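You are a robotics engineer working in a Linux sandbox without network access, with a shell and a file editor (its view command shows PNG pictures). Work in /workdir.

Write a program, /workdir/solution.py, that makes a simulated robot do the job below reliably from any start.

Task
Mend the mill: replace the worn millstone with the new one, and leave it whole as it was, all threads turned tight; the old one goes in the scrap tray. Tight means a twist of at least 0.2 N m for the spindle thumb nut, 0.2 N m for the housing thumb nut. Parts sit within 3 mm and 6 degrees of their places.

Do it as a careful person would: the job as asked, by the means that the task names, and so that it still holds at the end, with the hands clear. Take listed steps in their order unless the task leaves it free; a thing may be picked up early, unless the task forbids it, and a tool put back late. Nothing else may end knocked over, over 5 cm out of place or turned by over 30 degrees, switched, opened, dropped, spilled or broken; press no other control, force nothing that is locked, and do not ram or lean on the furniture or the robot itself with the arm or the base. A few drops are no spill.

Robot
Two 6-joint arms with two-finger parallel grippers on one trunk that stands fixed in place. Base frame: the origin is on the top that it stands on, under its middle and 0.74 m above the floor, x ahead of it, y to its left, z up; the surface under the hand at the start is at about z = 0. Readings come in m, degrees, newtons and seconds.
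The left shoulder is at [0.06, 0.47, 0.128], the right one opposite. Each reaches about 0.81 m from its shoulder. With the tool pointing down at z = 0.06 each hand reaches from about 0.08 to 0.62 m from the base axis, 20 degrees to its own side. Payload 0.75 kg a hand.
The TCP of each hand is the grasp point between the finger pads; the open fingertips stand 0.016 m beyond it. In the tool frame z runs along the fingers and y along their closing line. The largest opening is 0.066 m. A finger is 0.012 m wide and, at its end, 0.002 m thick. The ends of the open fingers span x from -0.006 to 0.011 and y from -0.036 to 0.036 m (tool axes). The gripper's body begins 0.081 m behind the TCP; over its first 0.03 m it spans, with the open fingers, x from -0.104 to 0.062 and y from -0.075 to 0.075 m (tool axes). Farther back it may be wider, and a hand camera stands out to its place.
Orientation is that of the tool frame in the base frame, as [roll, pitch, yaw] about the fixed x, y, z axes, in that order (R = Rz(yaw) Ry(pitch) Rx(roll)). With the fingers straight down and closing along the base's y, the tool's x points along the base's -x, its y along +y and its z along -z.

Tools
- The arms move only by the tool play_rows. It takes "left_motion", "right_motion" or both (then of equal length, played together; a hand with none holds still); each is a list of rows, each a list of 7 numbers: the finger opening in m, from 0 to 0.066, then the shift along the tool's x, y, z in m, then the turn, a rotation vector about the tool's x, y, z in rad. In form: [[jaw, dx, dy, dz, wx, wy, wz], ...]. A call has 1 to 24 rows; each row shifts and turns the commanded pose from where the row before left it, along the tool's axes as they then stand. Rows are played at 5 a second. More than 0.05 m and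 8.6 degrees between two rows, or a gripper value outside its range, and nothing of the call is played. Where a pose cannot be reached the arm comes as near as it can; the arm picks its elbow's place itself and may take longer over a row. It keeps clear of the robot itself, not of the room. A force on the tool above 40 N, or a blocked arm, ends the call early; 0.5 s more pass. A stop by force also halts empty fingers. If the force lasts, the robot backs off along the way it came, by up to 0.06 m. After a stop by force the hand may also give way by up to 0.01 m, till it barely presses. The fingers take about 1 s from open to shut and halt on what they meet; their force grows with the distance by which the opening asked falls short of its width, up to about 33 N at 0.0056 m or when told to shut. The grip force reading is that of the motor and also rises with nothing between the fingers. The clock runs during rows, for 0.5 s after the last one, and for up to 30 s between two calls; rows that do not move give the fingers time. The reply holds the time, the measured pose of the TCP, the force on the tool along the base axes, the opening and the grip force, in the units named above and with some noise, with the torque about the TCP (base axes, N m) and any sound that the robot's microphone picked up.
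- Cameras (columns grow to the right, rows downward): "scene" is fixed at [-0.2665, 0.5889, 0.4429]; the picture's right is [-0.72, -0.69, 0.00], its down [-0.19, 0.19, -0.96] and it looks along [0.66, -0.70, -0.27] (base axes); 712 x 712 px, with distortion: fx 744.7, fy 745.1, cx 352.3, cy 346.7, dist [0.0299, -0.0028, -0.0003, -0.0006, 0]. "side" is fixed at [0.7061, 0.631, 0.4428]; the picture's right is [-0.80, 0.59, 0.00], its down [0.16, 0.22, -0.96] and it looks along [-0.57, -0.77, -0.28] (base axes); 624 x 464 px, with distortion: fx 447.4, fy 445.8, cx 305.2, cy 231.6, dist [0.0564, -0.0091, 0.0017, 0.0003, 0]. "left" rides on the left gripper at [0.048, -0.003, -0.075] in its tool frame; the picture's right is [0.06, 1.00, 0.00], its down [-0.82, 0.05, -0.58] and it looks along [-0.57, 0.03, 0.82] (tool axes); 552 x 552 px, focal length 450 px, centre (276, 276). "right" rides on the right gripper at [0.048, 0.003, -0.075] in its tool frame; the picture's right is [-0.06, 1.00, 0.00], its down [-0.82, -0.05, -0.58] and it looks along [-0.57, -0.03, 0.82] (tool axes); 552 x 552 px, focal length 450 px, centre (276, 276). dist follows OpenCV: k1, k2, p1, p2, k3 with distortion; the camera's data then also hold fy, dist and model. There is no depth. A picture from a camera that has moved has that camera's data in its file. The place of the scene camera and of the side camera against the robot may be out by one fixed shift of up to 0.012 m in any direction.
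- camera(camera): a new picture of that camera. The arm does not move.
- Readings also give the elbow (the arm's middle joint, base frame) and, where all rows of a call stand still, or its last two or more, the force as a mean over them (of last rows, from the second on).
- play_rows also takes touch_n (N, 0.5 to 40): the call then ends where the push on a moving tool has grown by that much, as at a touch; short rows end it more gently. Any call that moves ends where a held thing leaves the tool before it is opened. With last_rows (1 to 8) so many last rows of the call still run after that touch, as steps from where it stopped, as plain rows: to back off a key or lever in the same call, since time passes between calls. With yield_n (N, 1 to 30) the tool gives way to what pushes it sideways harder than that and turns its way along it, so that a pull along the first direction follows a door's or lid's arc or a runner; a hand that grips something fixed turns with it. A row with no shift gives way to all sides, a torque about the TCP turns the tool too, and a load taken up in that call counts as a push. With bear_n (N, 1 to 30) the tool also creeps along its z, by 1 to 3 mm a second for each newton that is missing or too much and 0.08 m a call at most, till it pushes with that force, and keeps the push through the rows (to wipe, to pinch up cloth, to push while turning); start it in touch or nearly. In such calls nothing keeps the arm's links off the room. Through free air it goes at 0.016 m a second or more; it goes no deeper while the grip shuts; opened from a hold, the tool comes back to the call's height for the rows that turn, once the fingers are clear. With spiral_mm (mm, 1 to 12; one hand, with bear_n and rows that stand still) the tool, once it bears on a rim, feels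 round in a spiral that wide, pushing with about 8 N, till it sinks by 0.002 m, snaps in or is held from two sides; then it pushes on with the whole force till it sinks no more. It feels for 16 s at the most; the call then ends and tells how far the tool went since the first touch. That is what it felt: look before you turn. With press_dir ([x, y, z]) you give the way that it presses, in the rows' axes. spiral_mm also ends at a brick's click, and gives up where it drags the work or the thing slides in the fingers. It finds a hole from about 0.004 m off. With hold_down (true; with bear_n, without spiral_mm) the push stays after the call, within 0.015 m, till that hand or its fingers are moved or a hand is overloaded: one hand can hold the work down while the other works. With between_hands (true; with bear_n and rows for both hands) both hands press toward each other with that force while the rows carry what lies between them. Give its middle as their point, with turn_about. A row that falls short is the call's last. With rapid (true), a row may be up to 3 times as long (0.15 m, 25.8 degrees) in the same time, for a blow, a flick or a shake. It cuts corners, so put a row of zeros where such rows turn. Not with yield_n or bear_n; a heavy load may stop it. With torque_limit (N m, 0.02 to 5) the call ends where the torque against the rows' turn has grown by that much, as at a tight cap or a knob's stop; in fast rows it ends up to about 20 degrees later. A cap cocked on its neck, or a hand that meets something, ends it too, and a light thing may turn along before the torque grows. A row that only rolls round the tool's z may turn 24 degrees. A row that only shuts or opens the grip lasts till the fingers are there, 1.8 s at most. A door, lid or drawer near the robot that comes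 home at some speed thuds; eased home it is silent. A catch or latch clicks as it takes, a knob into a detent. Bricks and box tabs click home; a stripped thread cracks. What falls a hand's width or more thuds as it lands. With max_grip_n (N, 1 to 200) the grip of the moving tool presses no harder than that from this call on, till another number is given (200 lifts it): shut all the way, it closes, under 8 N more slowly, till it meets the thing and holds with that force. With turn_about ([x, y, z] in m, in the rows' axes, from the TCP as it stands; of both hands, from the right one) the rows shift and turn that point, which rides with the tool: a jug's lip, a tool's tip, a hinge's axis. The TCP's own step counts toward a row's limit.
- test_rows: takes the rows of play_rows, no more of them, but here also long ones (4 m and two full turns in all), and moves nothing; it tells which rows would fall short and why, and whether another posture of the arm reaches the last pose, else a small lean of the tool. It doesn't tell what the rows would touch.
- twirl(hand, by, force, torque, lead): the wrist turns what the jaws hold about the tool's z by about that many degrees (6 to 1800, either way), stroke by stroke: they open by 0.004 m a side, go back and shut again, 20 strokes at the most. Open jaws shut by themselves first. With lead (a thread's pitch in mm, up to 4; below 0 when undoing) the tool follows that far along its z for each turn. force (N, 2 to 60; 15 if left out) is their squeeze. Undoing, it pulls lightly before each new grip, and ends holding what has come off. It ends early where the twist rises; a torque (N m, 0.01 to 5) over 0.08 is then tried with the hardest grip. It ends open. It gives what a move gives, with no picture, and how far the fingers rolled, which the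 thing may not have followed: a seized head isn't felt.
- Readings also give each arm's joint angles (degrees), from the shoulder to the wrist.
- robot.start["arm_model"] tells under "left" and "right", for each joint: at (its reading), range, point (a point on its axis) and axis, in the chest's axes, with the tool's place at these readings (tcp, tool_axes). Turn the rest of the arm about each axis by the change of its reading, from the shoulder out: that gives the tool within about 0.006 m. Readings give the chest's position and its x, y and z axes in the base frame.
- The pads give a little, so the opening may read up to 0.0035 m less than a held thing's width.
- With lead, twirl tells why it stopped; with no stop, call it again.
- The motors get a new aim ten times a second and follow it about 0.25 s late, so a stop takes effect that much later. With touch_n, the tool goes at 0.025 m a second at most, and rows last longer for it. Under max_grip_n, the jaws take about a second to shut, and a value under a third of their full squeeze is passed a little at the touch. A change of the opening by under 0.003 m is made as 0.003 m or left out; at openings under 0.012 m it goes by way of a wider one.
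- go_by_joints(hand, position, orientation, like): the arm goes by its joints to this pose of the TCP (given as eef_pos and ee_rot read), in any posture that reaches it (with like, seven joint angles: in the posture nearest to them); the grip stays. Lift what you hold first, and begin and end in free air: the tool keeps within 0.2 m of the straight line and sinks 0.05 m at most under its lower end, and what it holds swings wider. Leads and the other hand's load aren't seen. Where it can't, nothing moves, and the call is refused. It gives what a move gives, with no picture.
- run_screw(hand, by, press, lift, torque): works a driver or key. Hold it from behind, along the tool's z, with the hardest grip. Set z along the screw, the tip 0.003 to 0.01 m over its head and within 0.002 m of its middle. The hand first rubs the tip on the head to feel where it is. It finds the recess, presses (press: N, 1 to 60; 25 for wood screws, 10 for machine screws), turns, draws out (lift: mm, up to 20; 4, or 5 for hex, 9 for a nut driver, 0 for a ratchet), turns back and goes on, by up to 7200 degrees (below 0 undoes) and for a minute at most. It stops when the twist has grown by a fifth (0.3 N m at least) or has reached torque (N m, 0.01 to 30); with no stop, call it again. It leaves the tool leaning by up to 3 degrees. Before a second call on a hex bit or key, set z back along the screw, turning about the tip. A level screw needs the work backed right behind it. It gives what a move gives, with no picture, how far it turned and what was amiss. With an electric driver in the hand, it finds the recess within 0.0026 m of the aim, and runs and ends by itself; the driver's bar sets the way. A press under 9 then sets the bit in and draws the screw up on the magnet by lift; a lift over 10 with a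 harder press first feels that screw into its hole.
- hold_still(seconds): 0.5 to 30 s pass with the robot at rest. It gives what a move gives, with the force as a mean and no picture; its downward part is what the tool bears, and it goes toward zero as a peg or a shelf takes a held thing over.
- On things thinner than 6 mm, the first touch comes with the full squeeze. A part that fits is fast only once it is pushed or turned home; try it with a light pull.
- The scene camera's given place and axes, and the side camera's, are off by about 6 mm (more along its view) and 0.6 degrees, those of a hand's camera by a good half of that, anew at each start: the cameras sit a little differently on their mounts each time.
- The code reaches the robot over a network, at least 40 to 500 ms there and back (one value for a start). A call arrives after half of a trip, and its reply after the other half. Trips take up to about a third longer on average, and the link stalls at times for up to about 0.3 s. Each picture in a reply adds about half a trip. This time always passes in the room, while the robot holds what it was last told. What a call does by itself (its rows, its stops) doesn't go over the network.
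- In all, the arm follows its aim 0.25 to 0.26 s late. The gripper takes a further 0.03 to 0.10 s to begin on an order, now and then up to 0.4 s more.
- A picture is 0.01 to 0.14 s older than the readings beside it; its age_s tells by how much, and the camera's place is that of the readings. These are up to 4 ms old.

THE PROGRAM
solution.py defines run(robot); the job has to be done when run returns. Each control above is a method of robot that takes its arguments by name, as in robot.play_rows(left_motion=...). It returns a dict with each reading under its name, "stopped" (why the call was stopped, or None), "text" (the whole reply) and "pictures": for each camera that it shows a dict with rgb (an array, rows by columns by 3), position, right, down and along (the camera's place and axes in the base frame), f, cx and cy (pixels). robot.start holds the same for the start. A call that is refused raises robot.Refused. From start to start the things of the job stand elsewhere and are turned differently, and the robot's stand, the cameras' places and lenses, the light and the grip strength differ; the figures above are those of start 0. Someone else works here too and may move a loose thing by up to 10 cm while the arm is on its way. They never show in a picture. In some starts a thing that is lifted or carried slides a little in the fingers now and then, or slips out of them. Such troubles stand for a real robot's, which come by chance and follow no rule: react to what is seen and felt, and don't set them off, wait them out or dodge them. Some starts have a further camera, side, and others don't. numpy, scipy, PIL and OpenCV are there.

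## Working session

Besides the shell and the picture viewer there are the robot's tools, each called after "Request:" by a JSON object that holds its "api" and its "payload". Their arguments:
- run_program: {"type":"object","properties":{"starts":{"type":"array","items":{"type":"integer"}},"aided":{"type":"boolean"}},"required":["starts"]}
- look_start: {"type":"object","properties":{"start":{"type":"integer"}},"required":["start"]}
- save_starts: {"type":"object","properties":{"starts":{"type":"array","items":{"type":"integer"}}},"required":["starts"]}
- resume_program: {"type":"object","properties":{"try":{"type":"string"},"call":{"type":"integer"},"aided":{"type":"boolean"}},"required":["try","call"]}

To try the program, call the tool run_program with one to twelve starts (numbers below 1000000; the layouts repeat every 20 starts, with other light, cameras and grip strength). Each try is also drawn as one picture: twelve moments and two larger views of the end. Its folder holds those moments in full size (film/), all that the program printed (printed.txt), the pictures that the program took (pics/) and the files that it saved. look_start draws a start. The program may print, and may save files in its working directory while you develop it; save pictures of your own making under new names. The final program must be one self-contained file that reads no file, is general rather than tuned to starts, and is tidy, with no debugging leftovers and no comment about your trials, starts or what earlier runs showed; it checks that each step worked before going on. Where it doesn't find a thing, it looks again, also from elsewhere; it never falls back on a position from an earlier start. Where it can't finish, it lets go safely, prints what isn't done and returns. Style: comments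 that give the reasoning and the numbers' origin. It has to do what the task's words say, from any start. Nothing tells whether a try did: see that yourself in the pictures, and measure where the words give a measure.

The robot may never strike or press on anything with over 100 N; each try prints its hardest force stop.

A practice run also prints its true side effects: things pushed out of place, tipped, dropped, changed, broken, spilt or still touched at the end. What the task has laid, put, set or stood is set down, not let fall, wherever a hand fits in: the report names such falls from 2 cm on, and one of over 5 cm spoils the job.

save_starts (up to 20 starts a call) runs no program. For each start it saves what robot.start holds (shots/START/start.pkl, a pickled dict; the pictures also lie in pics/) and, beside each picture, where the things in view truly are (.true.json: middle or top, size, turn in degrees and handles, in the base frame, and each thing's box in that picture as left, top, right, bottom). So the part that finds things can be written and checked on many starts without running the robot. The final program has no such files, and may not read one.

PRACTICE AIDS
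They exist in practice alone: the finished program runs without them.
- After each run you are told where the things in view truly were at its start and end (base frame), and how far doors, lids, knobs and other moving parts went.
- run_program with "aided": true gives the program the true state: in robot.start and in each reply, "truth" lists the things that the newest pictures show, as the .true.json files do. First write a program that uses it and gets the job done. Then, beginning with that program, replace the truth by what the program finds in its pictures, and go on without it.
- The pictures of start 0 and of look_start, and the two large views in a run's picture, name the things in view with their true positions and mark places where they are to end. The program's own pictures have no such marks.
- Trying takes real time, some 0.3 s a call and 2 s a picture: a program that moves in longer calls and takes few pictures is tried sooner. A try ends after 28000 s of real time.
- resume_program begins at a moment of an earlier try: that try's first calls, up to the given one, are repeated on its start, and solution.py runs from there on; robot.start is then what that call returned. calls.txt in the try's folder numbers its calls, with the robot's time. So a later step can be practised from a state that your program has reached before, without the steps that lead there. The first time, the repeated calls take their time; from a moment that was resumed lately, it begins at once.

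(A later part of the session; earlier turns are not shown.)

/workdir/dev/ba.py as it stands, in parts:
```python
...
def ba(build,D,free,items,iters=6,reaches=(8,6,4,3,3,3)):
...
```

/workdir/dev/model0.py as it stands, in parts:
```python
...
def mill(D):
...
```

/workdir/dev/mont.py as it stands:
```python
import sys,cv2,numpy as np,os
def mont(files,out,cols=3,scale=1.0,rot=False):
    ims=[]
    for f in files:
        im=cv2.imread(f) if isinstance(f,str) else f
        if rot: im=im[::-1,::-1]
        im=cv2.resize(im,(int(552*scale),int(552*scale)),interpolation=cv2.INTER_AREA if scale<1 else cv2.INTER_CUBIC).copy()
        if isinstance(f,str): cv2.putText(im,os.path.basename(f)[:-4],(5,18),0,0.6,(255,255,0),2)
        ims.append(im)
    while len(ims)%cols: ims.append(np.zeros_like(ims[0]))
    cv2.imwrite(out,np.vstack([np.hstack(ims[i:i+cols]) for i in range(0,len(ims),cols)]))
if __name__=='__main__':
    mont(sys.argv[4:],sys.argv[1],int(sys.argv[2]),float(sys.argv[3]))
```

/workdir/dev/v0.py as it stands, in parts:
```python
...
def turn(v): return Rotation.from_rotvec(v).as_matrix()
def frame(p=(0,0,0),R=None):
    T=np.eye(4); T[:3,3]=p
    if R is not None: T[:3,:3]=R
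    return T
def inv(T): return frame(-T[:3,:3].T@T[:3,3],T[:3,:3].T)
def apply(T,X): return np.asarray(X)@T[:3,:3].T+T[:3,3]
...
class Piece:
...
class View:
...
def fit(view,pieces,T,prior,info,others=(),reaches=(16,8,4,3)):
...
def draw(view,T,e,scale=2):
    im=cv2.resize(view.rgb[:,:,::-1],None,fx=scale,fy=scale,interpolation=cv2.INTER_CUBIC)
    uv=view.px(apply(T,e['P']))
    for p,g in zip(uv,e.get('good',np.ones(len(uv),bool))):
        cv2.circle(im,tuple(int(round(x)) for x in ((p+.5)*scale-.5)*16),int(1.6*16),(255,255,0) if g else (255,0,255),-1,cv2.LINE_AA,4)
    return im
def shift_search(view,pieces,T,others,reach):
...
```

View /workdir/dev/m.png

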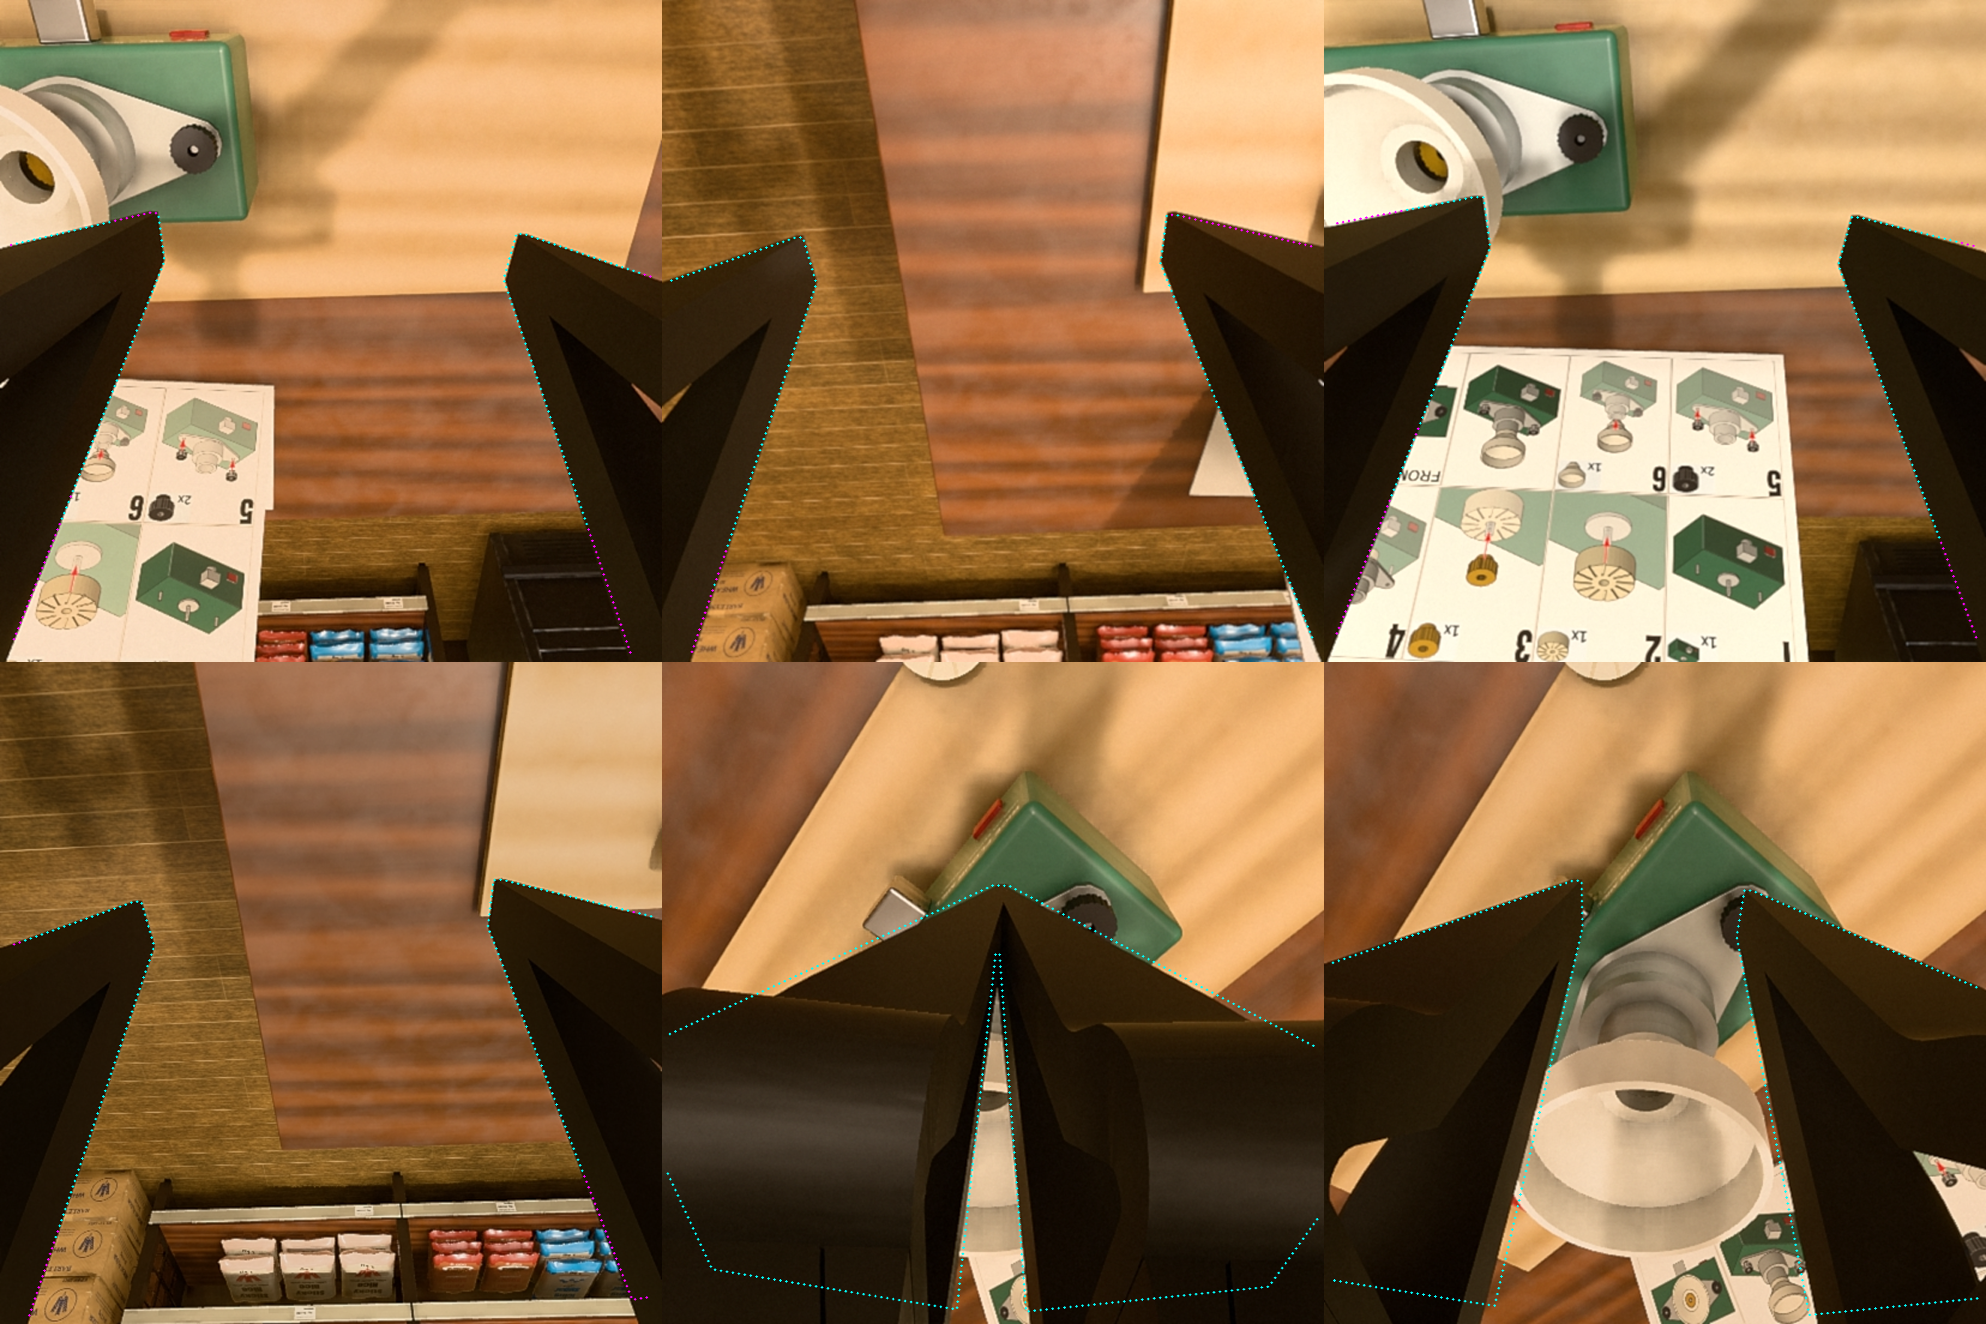

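```bash
cd /workdir; cat > solution.py <<'EOF'
import numpy as np, pickle, time, os
from scipy.spatial.transform import Rotation as Rot
LOG=[]
def pose(r,h):
    return np.array(r[h+'_eef_pos']), Rot.from_euler('xyz',r[h+'_ee_rot'],degrees=True).as_matrix()
def down(yaw,lean=0,roll=0,side=0):
    return Rot.from_euler('ZYXZ'[:3],[yaw,-lean,side],degrees=True).as_matrix()@Rot.from_euler('z',roll,degrees=True).as_matrix()@np.diag([-1.,1,-1])
def rows(p0,R0,p1,R1,jaw,step=0.03,ang=8):
    w=Rot.from_matrix(R0.T@R1).as_rotvec()
    n=int(max(1,np.ceil(np.linalg.norm(p1-p0)/step),np.ceil(np.degrees(np.linalg.norm(w))/ang)))
    out=[];R=R0
    for i in range(n):
        out.append([jaw,*(R.T@(p1-p0)/n),*(w/n)]); R=R@Rot.from_rotvec(w/n).as_matrix()
    return [[float(x) for x in r] for r in out]
def run(robot):
    r=robot.start
    M=np.array([t for t in r['truth'] if t['name']=='mill funnel'][0]['centre']); M[2]=0
    LOG.append(('start',None,M,None,r))
    for h,s in(('left',1),('right',-1)):
        p,R=pose(robot.start,h)
        def go(p1,R1,jaw=0.066,pic=False,extra=[],**k):
            nonlocal p,R,r
            p1=np.array(p1,float)
            r=robot.play_rows(**{h+'_motion':rows(p,R,p1,R1,jaw,**k)+extra})
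            p,R=p1,R1
            q,Q=pose(r,h)
            print(h,'t',r['time_s'],'cmd',p1.round(3),'err mm',np.round((q-p1)*1000,1),'rot',np.round(np.degrees(Rot.from_matrix(Q@R1.T).as_rotvec()),2),r[h+'_contact_force'],r['stopped'])
            LOG.append(('move',h,p1,R1,r))
            if pic:
                c=robot.camera(camera=h); LOG.append(('pic',h,p1,R1,c))
        S=np.array([0.06,0.47*s,0]); d=M-S; D=np.linalg.norm(d); d/=D; yaw=np.degrees(np.arctan2(d[1],d[0])); t=np.array([-d[1],d[0],0]); z=np.array([0,0,1.])
        r0=min(D-0.07,0.45)
        still=[[0.066,0,0,0,0,0,0]]
        def at(rr,zz,tt=0): return S+d*rr+t*tt+z*zz
        go(at(r0-0.03,0.32),down(yaw,10),pic=True,extra=still)
        for roll in(0,-45,-90,-45,0,45,90,45): go(at(r0,0.275),down(yaw,0,roll),pic=True,extra=still)
        go(at(r0,0.275,0.05),down(yaw),pic=True,extra=still)
        go(at(r0,0.275),down(yaw),pic=True,extra=still)
        go(at(r0,0.275,-0.05),down(yaw),pic=True,extra=still)
        go(at(r0,0.275),down(yaw),pic=True,extra=still)
        go(at(r0,0.275),down(yaw,0,0,15),pic=True,extra=still)
        go(at(r0,0.275),down(yaw,0,0,-15),pic=True,extra=still)
        go(at(r0+0.03,0.275),down(yaw,20),pic=True,extra=still)
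        go(at(r0-0.1,0.275),down(yaw,10),pic=True,extra=still)
        go(at(D-0.18,0.18),down(yaw),pic=True,extra=still)
        go(at(D-0.2,0.10),down(yaw),pic=True,extra=still)
        go(at(D-0.18,0.18),down(yaw),pic=True,extra=still)
        go(at(D-0.28,0.12),down(yaw,15),pic=True,extra=still)
        for k in range(3):
            ex=[];last=np.zeros(3)
            for n,a in enumerate(np.linspace(1,0,9)):
                o=(-1)**n*a*np.array([0.005,0.005,0.008]); ex.append([0.066,*map(float,o-last),0,0,0]); last=o
            go(p+[(0.02,0.02,0.03),(-0.02,0.01,-0.03),(0.01,-0.03,0.02)][k],R,extra=ex)
        go([0.28,0.42*s,0.3],down(0))
    pickle.dump(LOG,open('log.pkl','wb'))
EOF
```

```text
(no output)
```

Request:
{"api": "run_program", "payload": {"starts": [0,2,9,15], "aided": true}}

```text
start 0: the program ran to its end; ended at 148 s after 92 calls; force stops 0; side effects: none; picture: runs/003_start0/film.png
truly, at the start (base frame, m): new millstone middle [0.179, 0.191, 0.024], turned -160.0 degrees; stone housing middle [0.315, 0.065, 0.13], turned -90.0 degrees; mill funnel middle [0.315, 0.065, 0.185], turned -90.0 degrees; spindle thumb nut middle [0.315, 0.065, 0.132], turned -90.0 degrees; housing thumb nut middle [0.315, 0.141, 0.115], turned -90.0 degrees; housing thumb nut middle [0.315, -0.011, 0.115], turned -90.0 degrees; scrap tray top [0.385, -0.165, 0.018], turned -90.0 degrees; flour mill base middle [0.304, 0.065, 0.075], turned -90.0 degrees; mill work board middle [0.325, 0.065, 0.007], turned -90.0 degrees; scrap tray middle [0.385, -0.165, 0.028], turned -90.0 degrees
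truly, at the end (base frame, m): new millstone middle [0.179, 0.191, 0.024], turned -160.0 degrees; stone housing middle [0.315, 0.065, 0.13], turned -90.0 degrees; mill funnel middle [0.315, 0.065, 0.185], turned -90.0 degrees; housing thumb nut middle [0.315, 0.141, 0.115], turned -90.0 degrees; housing thumb nut middle [0.315, -0.011, 0.115], turned -90.0 degrees; scrap tray top [0.385, -0.165, 0.018], turned -90.0 degrees; scrap tray middle [0.385, -0.165, 0.028], turned -90.0 degrees; flour mill base middle [0.304, 0.065, 0.075], turned -90.0 degrees
] rot [-1.2  -0.22  0.39] [-3.2, -9.4, -5.5] None
right t 86.1 cmd [ 0.254 -0.064  0.275] err mm [-0.8  0.7 -4.7] rot [-0.98 -0.2   0.58] [-2.2, -5.6, -3.6] None
right t 89.3 cmd [ 0.254 -0.064  0.275] err mm [-0.8  0.6 -4.7] rot [-0.98 -0.24 -0.11] [-1.3, -3.0, -1.7] None
right t 92.6 cmd [ 0.254 -0.064  0.275] err mm [-0.9  0.6 -4.7] rot [-0.98 -0.2  -0.01] [-1.7, -2.9, -2.1] None
right t 95.8 cmd [ 0.254 -0.064  0.275] err mm [-0.   1.8 -5.1] rot [-0.75 -0.27 -0.02] [2.1, 5.0, 4.8] None
right t 99.1 cmd [ 0.254 -0.064  0.275] err mm [ 0.3  1.  -5. ] rot [-1.07 -0.38 -0.12] [-3.6, -5.1, -2.7] None
right t 102.2 cmd [ 0.254 -0.064  0.275] err mm [-0.2  0.2 -5.3] rot [-1.29 -0.25  0.58] [-3.7, -7.3, -4.2] None
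right t 105.5 cmd [ 0.208 -0.042  0.275] err mm [ 1.9 -0.8 -5.2] rot [-1.29 -0.39  0.49] [-3.4, -10.6, -6.5] None
right t 107.9 cmd [ 0.254 -0.064  0.275] err mm [ 0.8  3.  -9.4] rot [-1.52 -0.16  0.09] [4.6, 9.8, 5.5] None
right t 110.2 cmd [ 0.299 -0.085  0.275] err mm [-0.2  0.2 -5.5] rot [-1.2  -0.2  -0.01] [-4.7, -7.8, -5.7] None
right t 112.7 cmd [ 0.254 -0.064  0.275] err mm [ 1.2  2.6 -9.4] rot [-1.52 -0.17  0.49] [4.8, 9.8, 5.4] None
right t 115.0 cmd [ 0.254 -0.064  0.275] err mm [ 1.1  2.1 -6.6] rot [-1.33 -0.47 -0.01] [3.1, 6.8, 5.1] None
right t 117.9 cmd [ 0.254 -0.064  0.275] err mm [ 0.7  2.3 -7.2] rot [-1.21  0.02  0.29] [4.3, 9.0, 4.6] None
right t 120.8 cmd [ 0.267 -0.037  0.275] err mm [  0.4   3.6 -11.7] rot [-1.77  0.    0.02] [4.6, 11.3, 3.9] None
right t 123.8 cmd [ 0.211 -0.154  0.275] err mm [ 0.4  2.1 -5.2] rot [-1.11 -0.24  0.17] [3.4, 6.9, 3.2] None
right t 126.6 cmd [ 0.238 -0.097  0.18 ] err mm [-3.2 -3.9 -4.7] rot [-1.34 -0.25  0.49] [-3.6, -6.5, -2.4] None
right t 129.2 cmd [ 0.229 -0.116  0.1  ] err mm [-0.4  0.3  0.9] rot [-0.52 -0.64  0.49] [0.1, 1.5, 2.9] None
right t 131.9 cmd [ 0.238 -0.097  0.18 ] err mm [-1.  -2.7 -4.7] rot [-1.29 -0.38  0.19] [-4.5, -7.6, -2.6] None
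right t 134.7 cmd [ 0.195 -0.188  0.12 ] err mm [ 0.3  0.4 -3.6] rot [-1.33 -0.23  0.38] [2.0, 6.0, 0.2] None
right t 138.6 cmd [ 0.215 -0.168  0.15 ] err mm [ 0.7 -2.2 -2.6] rot [-1.   -0.49  0.26] [-1.3, -1.2, 0.8] None
right t 141.9 cmd [ 0.195 -0.158  0.12 ] err mm [ 1.1 -3.3 -2.6] rot [-1.1  -0.45  0.26] [-0.8, -3.3, 0.9] None
right t 145.1 cmd [ 0.205 -0.188  0.14 ] err mm [ 1.5 -2.4 -5.8] rot [-1.42 -0.19  0.19] [-0.2, 1.8, -2.5] None
right t 148.2 cmd [ 0.28 -0.42  0.3 ] err mm [-1.4  1.6 -2.7] rot [-0.1  0.1  0.6] [-4.9, -0.9, -5.2] None

start 2: the program ran to its end; ended at 140 s after 92 calls; force stops 0; side effects: none; picture: runs/003_start2/film.png
truly, at the start (base frame, m): new millstone middle [0.25, 0.251, 0.024], turned 134.0 degrees; stone housing middle [0.315, -0.035, 0.13], turned -90.0 degrees; mill funnel middle [0.315, -0.035, 0.185], turned -90.0 degrees; spindle thumb nut middle [0.315, -0.035, 0.132], turned -90.0 degrees; housing thumb nut middle [0.315, 0.041, 0.115], turned -90.0 degrees; housing thumb nut middle [0.315, -0.111, 0.115], turned -90.0 degrees; scrap tray top [0.385, -0.265, 0.018], turned -90.0 degrees; scrap tray middle [0.385, -0.265, 0.028], turned -90.0 degrees
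truly, at the end (base frame, m): new millstone middle [0.25, 0.251, 0.024], turned 134.0 degrees; stone housing middle [0.315, -0.035, 0.13], turned -90.0 degrees; mill funnel middle [0.315, -0.035, 0.185], turned -90.0 degrees; spindle thumb nut middle [0.315, -0.035, 0.132], turned -90.0 degrees; housing thumb nut middle [0.315, 0.041, 0.115], turned -90.0 degrees; housing thumb nut middle [0.315, -0.111, 0.115], turned -90.0 degrees; scrap tray top [0.385, -0.265, 0.018], turned -90.0 degrees; scrap tray middle [0.385, -0.265, 0.028], turned -90.0 degrees
5 -4.6] rot [-1.16 -0.31  0.28] [-1.5, -4.6, -2.3] None
right t 81.9 cmd [ 0.28  -0.095  0.275] err mm [ 0.9 -1.4 -4.4] rot [-1.04 -0.2   0.27] [-2.1, -4.8, -3.2] None
right t 84.9 cmd [ 0.28  -0.095  0.275] err mm [ 1.  -1.2 -4.6] rot [-1.09 -0.17 -0.72] [-3.1, -7.1, -4.4] None
right t 87.9 cmd [ 0.28  -0.095  0.275] err mm [ 0.9 -1.3 -4.7] rot [-1.22 -0.09 -0.61] [-2.0, -4.4, -2.9] None
right t 91.0 cmd [ 0.28  -0.095  0.275] err mm [ 0.9 -1.1 -4.8] rot [-1.24 -0.01 -0.22] [-2.2, -4.6, -2.8] None
right t 94.0 cmd [ 0.28  -0.095  0.275] err mm [ 1.  -0.9 -4.7] rot [-1.08 -0.06 -0.33] [-4.1, -6.6, -4.1] None
right t 97.1 cmd [ 0.28  -0.095  0.275] err mm [ 1.7 -1.  -4.4] rot [-1.19 -0.21  0.28] [-5.0, -8.6, -5.6] None
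right t 100.1 cmd [ 0.236 -0.07   0.275] err mm [ 2.5 -1.3 -5.6] rot [-1.32 -0.27  0.29] [-3.1, -7.3, -3.7] None
right t 102.3 cmd [ 0.28  -0.095  0.275] err mm [ 1.7  2.1 -5.3] rot [-1.18 -0.23 -0.01] [0.7, 3.4, 2.9] None
right t 104.6 cmd [ 0.323 -0.121  0.275] err mm [ 1.2 -0.5 -4.5] rot [-1.13 -0.15 -0.12] [-6.3, -9.5, -7.0] None
right t 106.8 cmd [ 0.28  -0.095  0.275] err mm [ 3.4  1.8 -4.8] rot [-1.18 -0.24  0.39] [-0.7, -2.9, -0.9] None
right t 109.0 cmd [ 0.28  -0.095  0.275] err mm [ 1.9  2.1 -1. ] rot [-0.8  -0.57 -0.02] [1.1, 1.7, 2.9] None
right t 111.6 cmd [ 0.28  -0.095  0.275] err mm [ 1.3  3.1 -3.9] rot [-0.91 -0.17  0.28] [2.1, 4.6, 3.5] None
right t 114.1 cmd [ 0.295 -0.07   0.275] err mm [-0.7  3.4 -9.4] rot [-1.86 -0.01  0.05] [5.1, 9.8, 4.4] None
right t 117.0 cmd [ 0.229 -0.182  0.275] err mm [ 2.4  3.  -5.3] rot [-0.78 -0.34  0.06] [3.1, 6.8, 4.1] None
right t 119.6 cmd [ 0.224 -0.19   0.18 ] err mm [ 1.1 -1.2  1. ] rot [-0.44 -0.55  0.18] [-0.6, 0.8, 2.8] None
right t 122.1 cmd [ 0.214 -0.208  0.1  ] err mm [ 1.5 -2.6  0.7] rot [-0.3  -0.52  0.18] [0.6, 1.9, 4.7] None
right t 124.5 cmd [ 0.224 -0.19   0.18 ] err mm [ 0.  -4.8 -8.9] rot [-1.73  0.2   0.09] [-0.4, -1.4, -4.1] None
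right t 127.2 cmd [ 0.173 -0.277  0.12 ] err mm [2.9 0.7 0.3] rot [-0.72 -0.25 -0.07] [1.6, 4.8, 2.7] None
right t 131.0 cmd [ 0.193 -0.257  0.15 ] err mm [ 0.9 -2.3 -2.4] rot [-0.81 -0.2   0.03] [-2.1, -2.0, 0.2] None
right t 134.4 cmd [ 0.173 -0.247  0.12 ] err mm [ 1.6 -2.5 -1.8] rot [-0.72 -0.25 -0.07] [-0.4, 0.6, 0.3] None
right t 137.6 cmd [ 0.183 -0.277  0.14 ] err mm [ 1.5 -3.2 -2.8] rot [-1.16  0.   -0.07] [-0.4, 1.7, -1.3] None
right t 140.1 cmd [ 0.28 -0.42  0.3 ] err mm [-0.7  0.1 -3.8] rot [-0.2  0.1  0.8] [-4.0, -0.9, -5.7] None

start 9: the program ran to its end; ended at 105 s after 92 calls; force stops 0; side effects: none; picture: runs/003_start9/film.png
truly, at the start (base frame, m): new millstone middle [0.249, 0.216, 0.024], turned 149.0 degrees; stone housing middle [0.315, 0.065, 0.13], turned -90.0 degrees; mill funnel middle [0.315, 0.065, 0.185], turned -90.0 degrees; spindle thumb nut middle [0.315, 0.065, 0.132], turned -90.0 degrees; housing thumb nut middle [0.315, 0.141, 0.115], turned -90.0 degrees; housing thumb nut middle [0.315, -0.011, 0.115], turned -90.0 degrees; scrap tray top [0.385, -0.165, 0.018], turned -90.0 degrees; flour mill base middle [0.304, 0.065, 0.075], turned -90.0 degrees; mill work board middle [0.325, 0.065, 0.007], turned -90.0 degrees; scrap tray middle [0.385, -0.165, 0.028], turned -90.0 degrees
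truly, at the end (base frame, m): new millstone middle [0.249, 0.216, 0.024], turned 149.0 degrees; stone housing middle [0.315, 0.065, 0.13], turned -90.0 degrees; mill funnel middle [0.315, 0.065, 0.185], turned -90.0 degrees; housing thumb nut middle [0.315, 0.141, 0.115], turned -90.0 degrees; housing thumb nut middle [0.315, -0.011, 0.115], turned -90.0 degrees; scrap tray top [0.385, -0.165, 0.018], turned -90.0 degrees; scrap tray middle [0.385, -0.165, 0.028], turned -90.0 degrees; flour mill base middle [0.304, 0.065, 0.075], turned -90.0 degrees
  0.4 -5. ] rot [-1.38 -0.29  0.59] [-1.7, -6.4, -2.1] None
right t 61.4 cmd [ 0.254 -0.064  0.275] err mm [-0.5  0.7 -5.1] rot [-1.43 -0.21  0.48] [-3.0, -7.2, -4.2] None
right t 63.7 cmd [ 0.254 -0.064  0.275] err mm [-0.4  1.4 -5.2] rot [-1.29 -0.24 -0.31] [-2.1, -3.6, -0.8] None
right t 66.0 cmd [ 0.254 -0.064  0.275] err mm [-0.2  2.6 -5.4] rot [-0.84 -0.37 -0.41] [1.2, 3.7, 3.1] None
right t 68.2 cmd [ 0.254 -0.064  0.275] err mm [-0.5  1.1 -5.5] rot [-1.29 -0.24 -0.22] [-3.0, -4.4, -3.0] None
right t 70.5 cmd [ 0.254 -0.064  0.275] err mm [-0.1  1.8 -5.5] rot [-1.16 -0.33 -0.12] [0.2, 1.1, 1.2] None
right t 72.8 cmd [ 0.254 -0.064  0.275] err mm [-0.1  1.5 -6.6] rot [-1.29 -0.25  0.38] [-0.9, -2.2, -1.3] None
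right t 75.0 cmd [ 0.208 -0.042  0.275] err mm [ 2.6 -0.3 -6.2] rot [-1.47 -0.3   0.29] [-3.5, -10.8, -6.1] None
right t 76.5 cmd [ 0.254 -0.064  0.275] err mm [ 1.1  3.7 -8.7] rot [-1.7  -0.08 -0.01] [4.0, 7.9, 4.7] None
right t 78.0 cmd [ 0.299 -0.085  0.275] err mm [-0.3  2.4 -7.5] rot [-1.47 -0.07 -0.11] [0.7, 0.6, -0.7] None
right t 79.5 cmd [ 0.254 -0.064  0.275] err mm [  2.1   2.9 -11.1] rot [-1.7  -0.08  0.19] [6.4, 11.8, 5.0] None
right t 80.9 cmd [ 0.254 -0.064  0.275] err mm [  1.    3.3 -10. ] rot [-1.83 -0.34 -0.3 ] [2.9, 6.2, 1.8] None
right t 82.8 cmd [ 0.254 -0.064  0.275] err mm [ 0.9  1.6 -6.7] rot [-1.47 -0.07  0.19] [-0.8, -5.0, -3.0] None
right t 84.7 cmd [ 0.267 -0.037  0.275] err mm [  0.2   3.8 -11.4] rot [-1.81 -0.08 -0.01] [3.1, 10.4, 5.5] None
right t 86.7 cmd [ 0.211 -0.154  0.275] err mm [ 2.2  2.9 -5.8] rot [-1.28 -0.37  0.04] [2.9, 6.5, 3.5] None
right t 88.6 cmd [ 0.238 -0.097  0.18 ] err mm [-2.2 -3.  -4.1] rot [-1.38 -0.34  0.29] [-3.8, -7.2, -2.5] None
right t 90.3 cmd [ 0.229 -0.116  0.1  ] err mm [ 1.2 -0.8  0.1] rot [-0.61 -0.59  0.29] [-0.9, 1.1, 1.3] None
right t 92.0 cmd [ 0.238 -0.097  0.18 ] err mm [-0.4 -3.8 -6.8] rot [-1.47 -0.3   0.09] [-3.8, -5.7, -2.7] None
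right t 93.8 cmd [ 0.195 -0.188  0.12 ] err mm [ 3.6 -1.5 -3.4] rot [-1.1  -0.44 -0.14] [3.6, 6.4, 1.0] None
right t 96.9 cmd [ 0.215 -0.168  0.15 ] err mm [ 0.3 -2.2 -2.9] rot [-1.01 -0.49  0.06] [-1.9, -1.4, 0.1] None
right t 99.8 cmd [ 0.195 -0.158  0.12 ] err mm [ 1.5 -2.7 -3.5] rot [-1.1  -0.44  0.06] [-1.3, -2.4, 0.8] None
right t 102.6 cmd [ 0.205 -0.188  0.14 ] err mm [ 1.8 -2.3 -6.1] rot [-1.42 -0.19 -0.01] [0.8, 1.8, -0.9] None
right t 105.2 cmd [ 0.28 -0.42  0.3 ] err mm [-1.8  1.4 -1.6] rot [-0.2 -0.   0.6] [-3.7, -0.9, -4.5] None

start 15: the program ran to its end; ended at 103 s after 92 calls; force stops 0; side effects: none; picture: runs/003_start15/film.png
truly, at the start (base frame, m): new millstone middle [0.198, 0.212, 0.024], turned -23.0 degrees; stone housing middle [0.315, -0.035, 0.13], turned -90.0 degrees; mill funnel middle [0.315, -0.035, 0.185], turned -90.0 degrees; spindle thumb nut middle [0.315, -0.035, 0.132], turned -90.0 degrees; housing thumb nut middle [0.315, 0.041, 0.115], turned -90.0 degrees; housing thumb nut middle [0.315, -0.111, 0.115], turned -90.0 degrees; scrap tray top [0.385, -0.265, 0.018], turned -90.0 degrees; flour mill base middle [0.304, -0.035, 0.075], turned -90.0 degrees; mill work board middle [0.325, -0.035, 0.007], turned -90.0 degrees; scrap tray middle [0.385, -0.265, 0.028], turned -90.0 degrees
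truly, at the end (base frame, m): new millstone middle [0.198, 0.212, 0.024], turned -23.0 degrees; stone housing middle [0.315, -0.035, 0.13], turned -90.0 degrees; mill funnel middle [0.315, -0.035, 0.185], turned -90.0 degrees; spindle thumb nut middle [0.315, -0.035, 0.132], turned -90.0 degrees; housing thumb nut middle [0.315, 0.041, 0.115], turned -90.0 degrees; housing thumb nut middle [0.315, -0.111, 0.115], turned -90.0 degrees; scrap tray top [0.385, -0.265, 0.018], turned -90.0 degrees; scrap tray middle [0.385, -0.265, 0.028], turned -90.0 degrees
0.095  0.275] err mm [-1.3  1.   0.2] rot [-0.1  -0.03  0.48] [-1.5, -2.6, -1.2] None
right t 60.1 cmd [ 0.28  -0.095  0.275] err mm [-1.5  0.5  0.2] rot [-0.31  0.06  0.58] [-2.9, -3.9, -3.3] None
right t 62.3 cmd [ 0.28  -0.095  0.275] err mm [-1.4  0.9  0.2] rot [-0.1  -0.03 -0.22] [-1.3, -1.7, -1.1] None
right t 64.5 cmd [ 0.28  -0.095  0.275] err mm [-1.5  0.8  0.2] rot [-0.09  0.05 -0.32] [-3.8, -4.1, -2.8] None
right t 66.7 cmd [ 0.28  -0.095  0.275] err mm [-1.6  0.7  0.2] rot [-0.15  0.17 -0.32] [-3.7, -5.3, -2.5] None
right t 68.9 cmd [ 0.28  -0.095  0.275] err mm [-1.2  1.3  0.2] rot [ 0.   -0.   -0.02] [-0.3, -0.3, 1.5] None
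right t 71.1 cmd [ 0.28  -0.095  0.275] err mm [-1.4  0.8 -0.2] rot [-0.12  0.07  0.68] [-2.5, -3.4, -3.0] None
right t 73.3 cmd [ 0.236 -0.07   0.275] err mm [ 0.2 -2.9  0.7] rot [-0.36 -0.02  0.38] [-3.4, -8.9, -4.1] None
right t 74.7 cmd [ 0.28  -0.095  0.275] err mm [-1.3  1.6 -1.1] rot [-0.31  0.07 -0.12] [3.5, 7.0, 4.8] None
right t 76.2 cmd [ 0.323 -0.121  0.275] err mm [-2.5 -1.7  1. ] rot [-0.31  0.07 -0.12] [-6.5, -7.7, -5.0] None
right t 77.6 cmd [ 0.28  -0.095  0.275] err mm [ 1.2  0.1 -2.1] rot [-0.4   0.12  0.08] [4.6, 7.4, 4.8] None
right t 79.2 cmd [ 0.28  -0.095  0.275] err mm [0.2 0.8 0.2] rot [-0.12 -0.4  -0.32] [4.0, 4.9, 4.5] None
right t 81.0 cmd [ 0.28  -0.095  0.275] err mm [0.  1.2 0.7] rot [0.14 0.04 0.28] [1.1, 2.8, 3.5] None
right t 82.8 cmd [ 0.295 -0.07   0.275] err mm [ 0.1  2.3 -6.5] rot [-0.82  0.37  0.05] [4.8, 10.3, 5.0] None
right t 84.8 cmd [ 0.229 -0.182  0.275] err mm [-0.2  1.9 -0.3] rot [ 0.12 -0.19  0.06] [2.2, 7.5, 3.3] None
right t 86.6 cmd [ 0.224 -0.19   0.18 ] err mm [0.7 2.1 4.7] rot [ 0.74 -0.32  0.08] [0.6, 0.7, 4.4] None
right t 88.2 cmd [ 0.214 -0.208  0.1  ] err mm [0.6 0.9 3.4] rot [ 0.69 -0.41 -0.12] [0.6, 1.2, 3.2] None
right t 89.9 cmd [ 0.224 -0.19   0.18 ] err mm [-1.2 -1.4 -6.4] rot [-0.73  0.54  0.08] [0.1, -0.6, -4.4] None
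right t 91.6 cmd [ 0.173 -0.277  0.12 ] err mm [-0.2  0.7 -0.2] rot [ 0.21 -0.23  0.15] [2.4, 5.1, 2.4] None
right t 94.7 cmd [ 0.193 -0.257  0.15 ] err mm [-1.6 -1.3 -1.3] rot [ 0.09 -0.05  0.08] [-2.9, -2.0, -1.8] None
right t 97.5 cmd [ 0.173 -0.247  0.12 ] err mm [ 0.3 -0.5 -0.7] rot [ 0.21 -0.23  0.15] [-1.6, -1.6, 0.6] None
right t 100.4 cmd [ 0.183 -0.277  0.14 ] err mm [ 0.1 -0.9 -1.7] rot [-0.   -0.    0.08] [-1.3, 1.3, 0.5] None
right t 102.8 cmd [ 0.28 -0.42  0.3 ] err mm [-4.2  0.1 -3. ] rot [0.9  0.11 0.8 ] [-4.1, -0.9, -6.4] None
```

```bash
cd /workdir; cat > dev/kin.py <<'EOF'
from v0 import *
# ViperX-like chain, zero pose derived from arm_model
class Chain:
    def __init__(s,start,h):
        m=start['arm_model'][h]; k=[0,1,3,4,5,6]; c=np.array(start['chest position'])
        s.at=np.radians(m['at'])[k]; s.pt=np.array(m['point'])[k]+c; s.ax=np.array(m['axis'])[k]; s.ax/=np.linalg.norm(s.ax,axis=1)[:,None]
        u,_,v=np.linalg.svd(np.array(m['tool_axes']).T); s.T=frame(m['tcp']+c,u@v); s.range=np.radians(m['range'])[k]
    def fk(s,q):
        G=np.eye(4); A=[];P=[]
        for i in range(6):
            A.append(G[:3,:3]@s.ax[i]); P.append(apply(G,s.pt[i]))
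            R=turn(s.ax[i]*(q[i]-s.at[i])); G=G@frame(s.pt[i]-R@s.pt[i],R)
        T=G@s.T; A=np.array(A);P=np.array(P)
        return T,np.vstack([np.cross(A,T[:3,3]-P).T,A.T]),P
    def ik(s,T,q):
        for _ in range(30):
            U,J,_=s.fk(q); e=diff(T,U)
            q=q+np.linalg.solve(J.T@J+1e-6*np.eye(6),J.T@e)
            if np.abs(e).max()<1e-6: break
        return q
def diff(T,U): return np.r_[T[:3,3]-U[:3,3],Rotation.from_matrix(T[:3,:3]@U[:3,:3].T).as_rotvec()]
def pose(r,h): return frame(r[h+'_eef_pos'],Rotation.from_euler('xyz',r[h+'_ee_rot'],degrees=True).as_matrix())
def joints(r,h): return np.radians(r[h+'_joint angles'])[[0,1,3,4,5,6]]
def nominal(h):
    s=1 if h=='left' else -1
    return inv(frame((0.0471 if s>0 else 0.0475,-s*0.0035,-0.0755 if s>0 else -0.0746),Rotation.from_euler('xyz',[-35.1,0,90-s*3.42],degrees=True).as_matrix()))
EOF
cat > dev/t4.py <<'EOF'
import pickle,sys
sys.path.insert(0,'dev')
from kin import *
np.set_printoptions(linewidth=200,suppress=True,precision=2)
for st in (2,):
    L=pickle.load(open(f'runs/003_start{st}/log.pkl','rb')); S=L[0][4]
    for h in('left',):
        C=Chain(S,h); R0=pose(S,h); C0=frame(R0[:3,3],np.diag([-1.,1,-1])); off=C0@inv(R0)
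        last=joints(S,h)
        for k,hh,p,R,r in L:
            if k!='move' or hh!=h: continue
            q=joints(r,h); qr=C.ik(pose(r,h),q); qc=C.ik(off@frame(p,R),q); J=C.fk(q)[1]
            tau=J.T@np.r_[r[h+'_contact_force'],r[h+'_moment']]
            print(' '.join('%7.2f'%x for x in np.degrees(qc-last)),'|',' '.join('%5.2f'%x for x in np.degrees(qr-qc)),'|',' '.join('%5.2f'%x for x in tau),'|',np.abs(np.degrees(qr-q)).max().round(2)); last=qc
EOF
python3 dev/t4.py
```

```text
  63.40   26.95  -28.35   -0.81  -10.19   -0.26 | -0.05  0.53  0.20  0.14  0.82  0.81 | -0.13  1.14  3.08  0.06  2.10  0.06 | 0.06
  -0.13   12.69  -10.21    0.03    7.52   -0.09 |  0.10  0.85 -0.29  0.16  0.98  0.34 | -0.03  1.17  2.74  0.04  1.89  0.08 | 0.08
   0.01    0.00   -0.00   -0.03   -0.01  -45.00 |  0.10  1.00 -0.54  0.15  0.93  0.25 |  0.15 -0.18 -0.17  0.02  0.03  0.15 | 0.15
   0.01   -0.01    0.02   -0.01   -0.04  -45.00 |  0.08  0.95 -0.39  0.06  0.68  0.71 |  0.27  0.20  0.50  0.06  0.41  0.11 | 0.06
  -0.01    0.01   -0.02    0.01    0.04   45.00 | -0.00  0.99 -0.69  0.14  1.22 -0.46 |  0.17  0.66  1.93  0.01  1.53 -0.04 | 0.06
  -0.01   -0.00    0.00    0.03    0.01   45.00 |  0.01  1.11 -0.85  0.25  1.18 -0.42 |  0.24 -0.32  0.55  0.04  0.80 -0.08 | 0.11
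  -0.01   -0.02    0.03    0.03   -0.02   45.00 |  0.02  1.25 -0.96  0.21  1.45 -0.52 | -0.02  1.25  3.18  0.06  2.25 -0.11 | 0.07
   0.00   -0.02    0.03    0.01   -0.04   45.01 |  0.04  1.26 -1.00  0.25  1.27 -0.38 |  0.72 -0.07  0.32  0.35  0.29 -0.16 | 0.07
  -0.00    0.02   -0.03   -0.01    0.04  -45.01 |  0.01  1.29 -0.84  0.15  1.08  0.15 | -0.03 -0.70 -0.78 -0.04 -0.24  0.15 | 0.09
  -6.36    0.78   -1.37    0.03    0.51  -51.36 |  0.07  1.32 -1.01  0.07  1.45  0.39 |  0.22  1.37  3.32  0.21  2.36  0.10 | 0.04
   6.37   -0.76    1.35   -0.06   -0.49    6.36 | -0.21  2.05 -2.18  0.04  1.86 -0.31 | -0.38 -0.75 -0.99 -0.19 -0.53 -0.10 | 0.14
   6.36    0.76   -1.04   -0.05    0.38    6.34 | -0.34  1.09 -0.75  0.13  1.29 -0.41 | -0.11  0.06  1.53 -0.06  1.50 -0.08 | 0.14
  -6.36   -0.76    1.04    0.05   -0.38   -6.34 | -0.12  1.91 -0.82  0.17  0.95  0.23 | -0.06 -0.37 -2.19 -0.06 -1.88  0.10 | 0.14
   6.56    0.29    1.06  -15.58   -0.07    2.36 | -0.32  1.63 -1.14  0.56  1.00 -0.86 |  0.33 -1.10 -2.28 -0.07 -1.53 -0.13 | 0.05
 -13.16   -0.00   -0.29   31.20    0.10   -4.68 | -0.05  1.82 -1.12 -0.07  1.21  0.66 | -0.05  0.27 -0.19 -0.08 -0.42  0.13 | 0.12
   6.59  -10.11   16.15  -15.63  -27.11    2.43 | -0.37  2.18 -1.32  0.46  1.47 -0.23 | -0.40 -0.25 -3.02 -0.17 -2.35 -0.10 | 0.12
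   0.10  -18.97   21.61   -0.00    7.37    0.14 | -0.39  1.59 -1.03  0.32  0.77 -0.35 |  0.02 -0.07 -2.43 -0.03 -1.75  0.03 | 0.09
  -0.27   13.70    1.41    0.04   -5.11   -0.04 | -0.05  0.40 -0.37  0.15  1.01 -0.07 |  0.28 -0.57 -0.10  0.15  0.33 -0.11 | 0.09
  -0.18    0.64   15.13   -0.07  -15.77    0.07 |  0.08  0.21 -0.40  0.17  0.92  0.01 |  0.26 -1.35 -1.30  0.09 -0.13  0.05 | 0.11
   0.18   -0.64  -15.13    0.07   15.77   -0.07 | -0.07  0.89  0.39  0.16  0.76  0.11 | -0.37  1.38  2.04 -0.18  0.59  0.05 | 0.07
  -0.19  -24.42   40.00   -0.16  -30.58    0.11 | -0.10  0.71 -0.62  0.13  1.54 -0.16 |  0.08 -0.22 -2.12 -0.00 -1.13 -0.01 | 0.07
  -6.71   -3.78   -3.08    2.20    6.87   -7.74 |  0.14  0.65 -0.12 -0.01  1.22  0.24 |  0.03  0.30 -0.64  0.07 -0.52  0.05 | 0.11
   2.96   -1.66    7.43   -0.92   -5.81    3.32 |  0.13  0.70 -0.30  0.15  1.25  0.05 |  0.04  0.11  0.31  0.06  0.18  0.02 | 0.09
   1.68    4.75   -7.91   -0.56    3.16    1.95 |  0.10  0.23 -0.23  0.11  1.45  0.05 | -0.04  0.54  2.09 -0.09  0.99 -0.07 | 0.1
 -48.27   -4.48  -29.03    0.17   48.06   14.90 |  0.92  0.40  0.21 -0.03  0.63  0.31 |  0.29  0.23  1.67  0.28  0.72 -0.10 | 0.11
```

```bash
cd /workdir; cat >> dev/model0.py <<'EOF'
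D.update(bx=0.0545, by=0.0996, bz0=0.0160, br=0.0066, sx=0.0789, sy=0.0148, sz0=0.0592, sz1=0.0820, pr=0.0399, pe=0.0132, dr=0.0362, dz=0.1346, nr=0.0254, fz0=0.1707, fz1=0.1989, fr=0.0504, fi=0.0464, hr=0.0077, hz=0.1142, kr=0.0132, ry0=0.0513, ry1=0.0769, rz0=0.0314, rz1=0.0462, rx=0.0574)
F=dict(w0=0.0049,y0=0.0,t0=0.0015,w1=0.0236,y1=0.0042,t1=0.0317,w2=0.0158,x0=0.,z0=0.016)
def fing(F,o,kind='solid'):
    return [Piece(np.array([(F['x0']+x*w,s*(o/2+y),z) for x in(1,-1) for w,y,z in((F['w0'],F['y0'],F['z0']),(F['w0'],F['t0'],F['z0']),(F['w1'],F['y1'],-0.045),(F['w2'],F['t1'],-0.045))]),'black',kind) for s in(1,-1)]
EOF
cat > dev/t5.py <<'EOF'
import pickle,sys
sys.path.insert(0,'dev')
from model0 import *
from kin import *
from ba import ba
from mont import mont
np.set_printoptions(linewidth=200,suppress=True,precision=2)
info=np.diag([1/0.003**2]*3+[1/0.006**2]*3)
items=[]
pcs=mill(D)
for st in (0,2,9,15):
    L=pickle.load(open(f'runs/003_start{st}/log.pkl','rb')); S=L[0][4]; M=frame(L[0][2])
    for h in('left','right'):
        C=Chain(S,h); corr=np.eye(4); ct=None
        for i,(k,hh,p,R,r) in enumerate(L):
            if k!='pic' or hh!=h: continue
            rd=L[i-1][4]; v=View(r['pictures'][h]); tool=v.T@nominal(h)
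            if ct is None: ct,e=fit(v,fing(F,0.066),nominal(h),nominal(h),info,(),(32,24,16,8,4,3)); first=True
            oth=[(f,ct) for f in fing(F,0.066,'screen')]
            T0=corr@inv(v.T)@M
            T=shift_search(v,pcs,T0,oth,60 if first else 21)
            T,e=fit(v,pcs,T,T0,np.diag([1/0.05**2]*3+[1/0.2**2]*3),oth,(24,16,8,4,3) if first else (12,8,4,3)); first=False
            corr=T@inv(inv(v.T)@M)
            items.append(dict(view=v,T=T,others=oth,ct=ct,st=st,h=h,M=M,q=joints(rd,h),tool=tool,C=C,rd=rd,e=e,cmd=frame(p,R)))
        print(st,h,np.round([i['e']['good'].mean() for i in items if i['st']==st and i['h']==h],2))
free=[k for k in D if k not in('kh',)]
D=ba(lambda D,i:mill(D),D,free,items[::2],iters=3,reaches=(3,3,3))
pcs=mill(D)
for it in items: it['T'],it['e']=fit(it['view'],pcs,it['T'],it['T'],np.eye(6),it['others'],(4,3))
pickle.dump([{k:v for k,v in i.items() if k not in('view','others')} for i in items],open('dev/fits3.pkl','wb'))
mont([draw(i['view'],i['T'],i['e']) for i in [items[k] for k in (41,45,57,58,66,78,101,118,139,141,143,159)]],'dev/m.png',4,0.9)
EOF
time python3 dev/t5.py
```

```text
0 left [0.86 0.84 0.96 0.93 0.95 0.86 0.79 0.83 0.8  0.82 0.91 0.81 0.91 0.91 0.88 0.91 0.73 0.85 0.74 0.88 0.81]
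0 right [0.69 0.7  0.65 0.84 0.64 0.69 0.77 0.86 0.78 0.72 0.69 0.76 0.69 0.68 0.73 0.7  0.69 0.73 0.82 0.71 0.9 ]
2 left [0.78 0.85 0.95 0.89 0.96 0.84 0.67 0.93 0.69 0.89 0.85 0.77 0.83 0.85 0.89 0.8  0.74 0.82 0.77 0.81 0.83]
2 right [0.75 0.86 0.69 0.73 0.67 0.85 0.93 0.73 0.94 0.78 0.87 0.78 0.88 0.79 0.77 0.79 0.81 0.77 0.8  0.76 0.75]
9 left [0.8  0.79 0.94 0.91 0.94 0.79 0.82 0.89 0.82 0.88 0.83 0.78 0.83 0.82 0.85 0.85 0.74 0.81 0.74 0.81 0.79]
9 right [0.77 0.74 0.68 0.76 0.67 0.74 0.82 0.85 0.81 0.75 0.74 0.83 0.74 0.73 0.77 0.73 0.72 0.71 0.8  0.71 0.83]
15 left [0.77 0.83 0.94 0.85 0.95 0.84 0.64 0.9  0.65 0.9  0.82 0.75 0.82 0.79 0.86 0.84 0.67 0.73 0.73 0.73 0.77]
15 right [0.79 0.79 0.73 0.72 0.73 0.81 0.89 0.72 0.88 0.78 0.82 0.83 0.8  0.85 0.83 0.82 0.82 0.77 0.77 0.74 0.81]
[0.86 0.96 0.96 0.79 0.8  0.91 0.91 0.88 0.74 0.78 0.81 0.72 0.83 0.69 0.85 0.72 0.76 0.69 0.7  0.72 0.72 0.77 0.95 0.96 0.69 0.69 0.85 0.84 0.88 0.75 0.78 0.82 0.85 0.72 0.85 0.73 0.78 0.78 0.78
 0.8  0.78 0.77 0.79 0.94 0.93 0.82 0.82 0.82 0.82 0.89 0.75 0.75 0.8  0.74 0.75 0.74 0.79 0.76 0.84 0.72 0.74 0.73 0.74 0.78 0.95 0.95 0.65 0.67 0.83 0.82 0.87 0.69 0.74 0.75 0.81 0.72 0.82 0.72
 0.77 0.83 0.86 0.82 0.77 0.75]
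bx=0.0545(0.03), by=0.0996(0.04), bz0=0.0157(0.14), br=0.0070(0.10), sx=0.0789(0.12), sy=0.0146(0.24), sz0=0.0592(0.54), sz1=0.0829(0.54), pr=0.0399(0.03), pe=0.0132(0.03), dr=0.0362(0.07), dz=0.1349(0.23), nr=0.0252(0.06), fz0=0.1705(0.47), fz1=0.1989(0.04), fr=0.0503(0.03), fi=0.0462(0.03), hr=0.0075(0.08), hz=0.1147(0.10), kr=0.0131(0.02), ry0=0.0534(2.34), ry1=0.0769(0.47), rz0=0.0319(0.52), rz1=0.0473(0.69), rx=0.0574(0.16)
real	1m3.772s
user	1m15.364s
sys	0m0.948s
```

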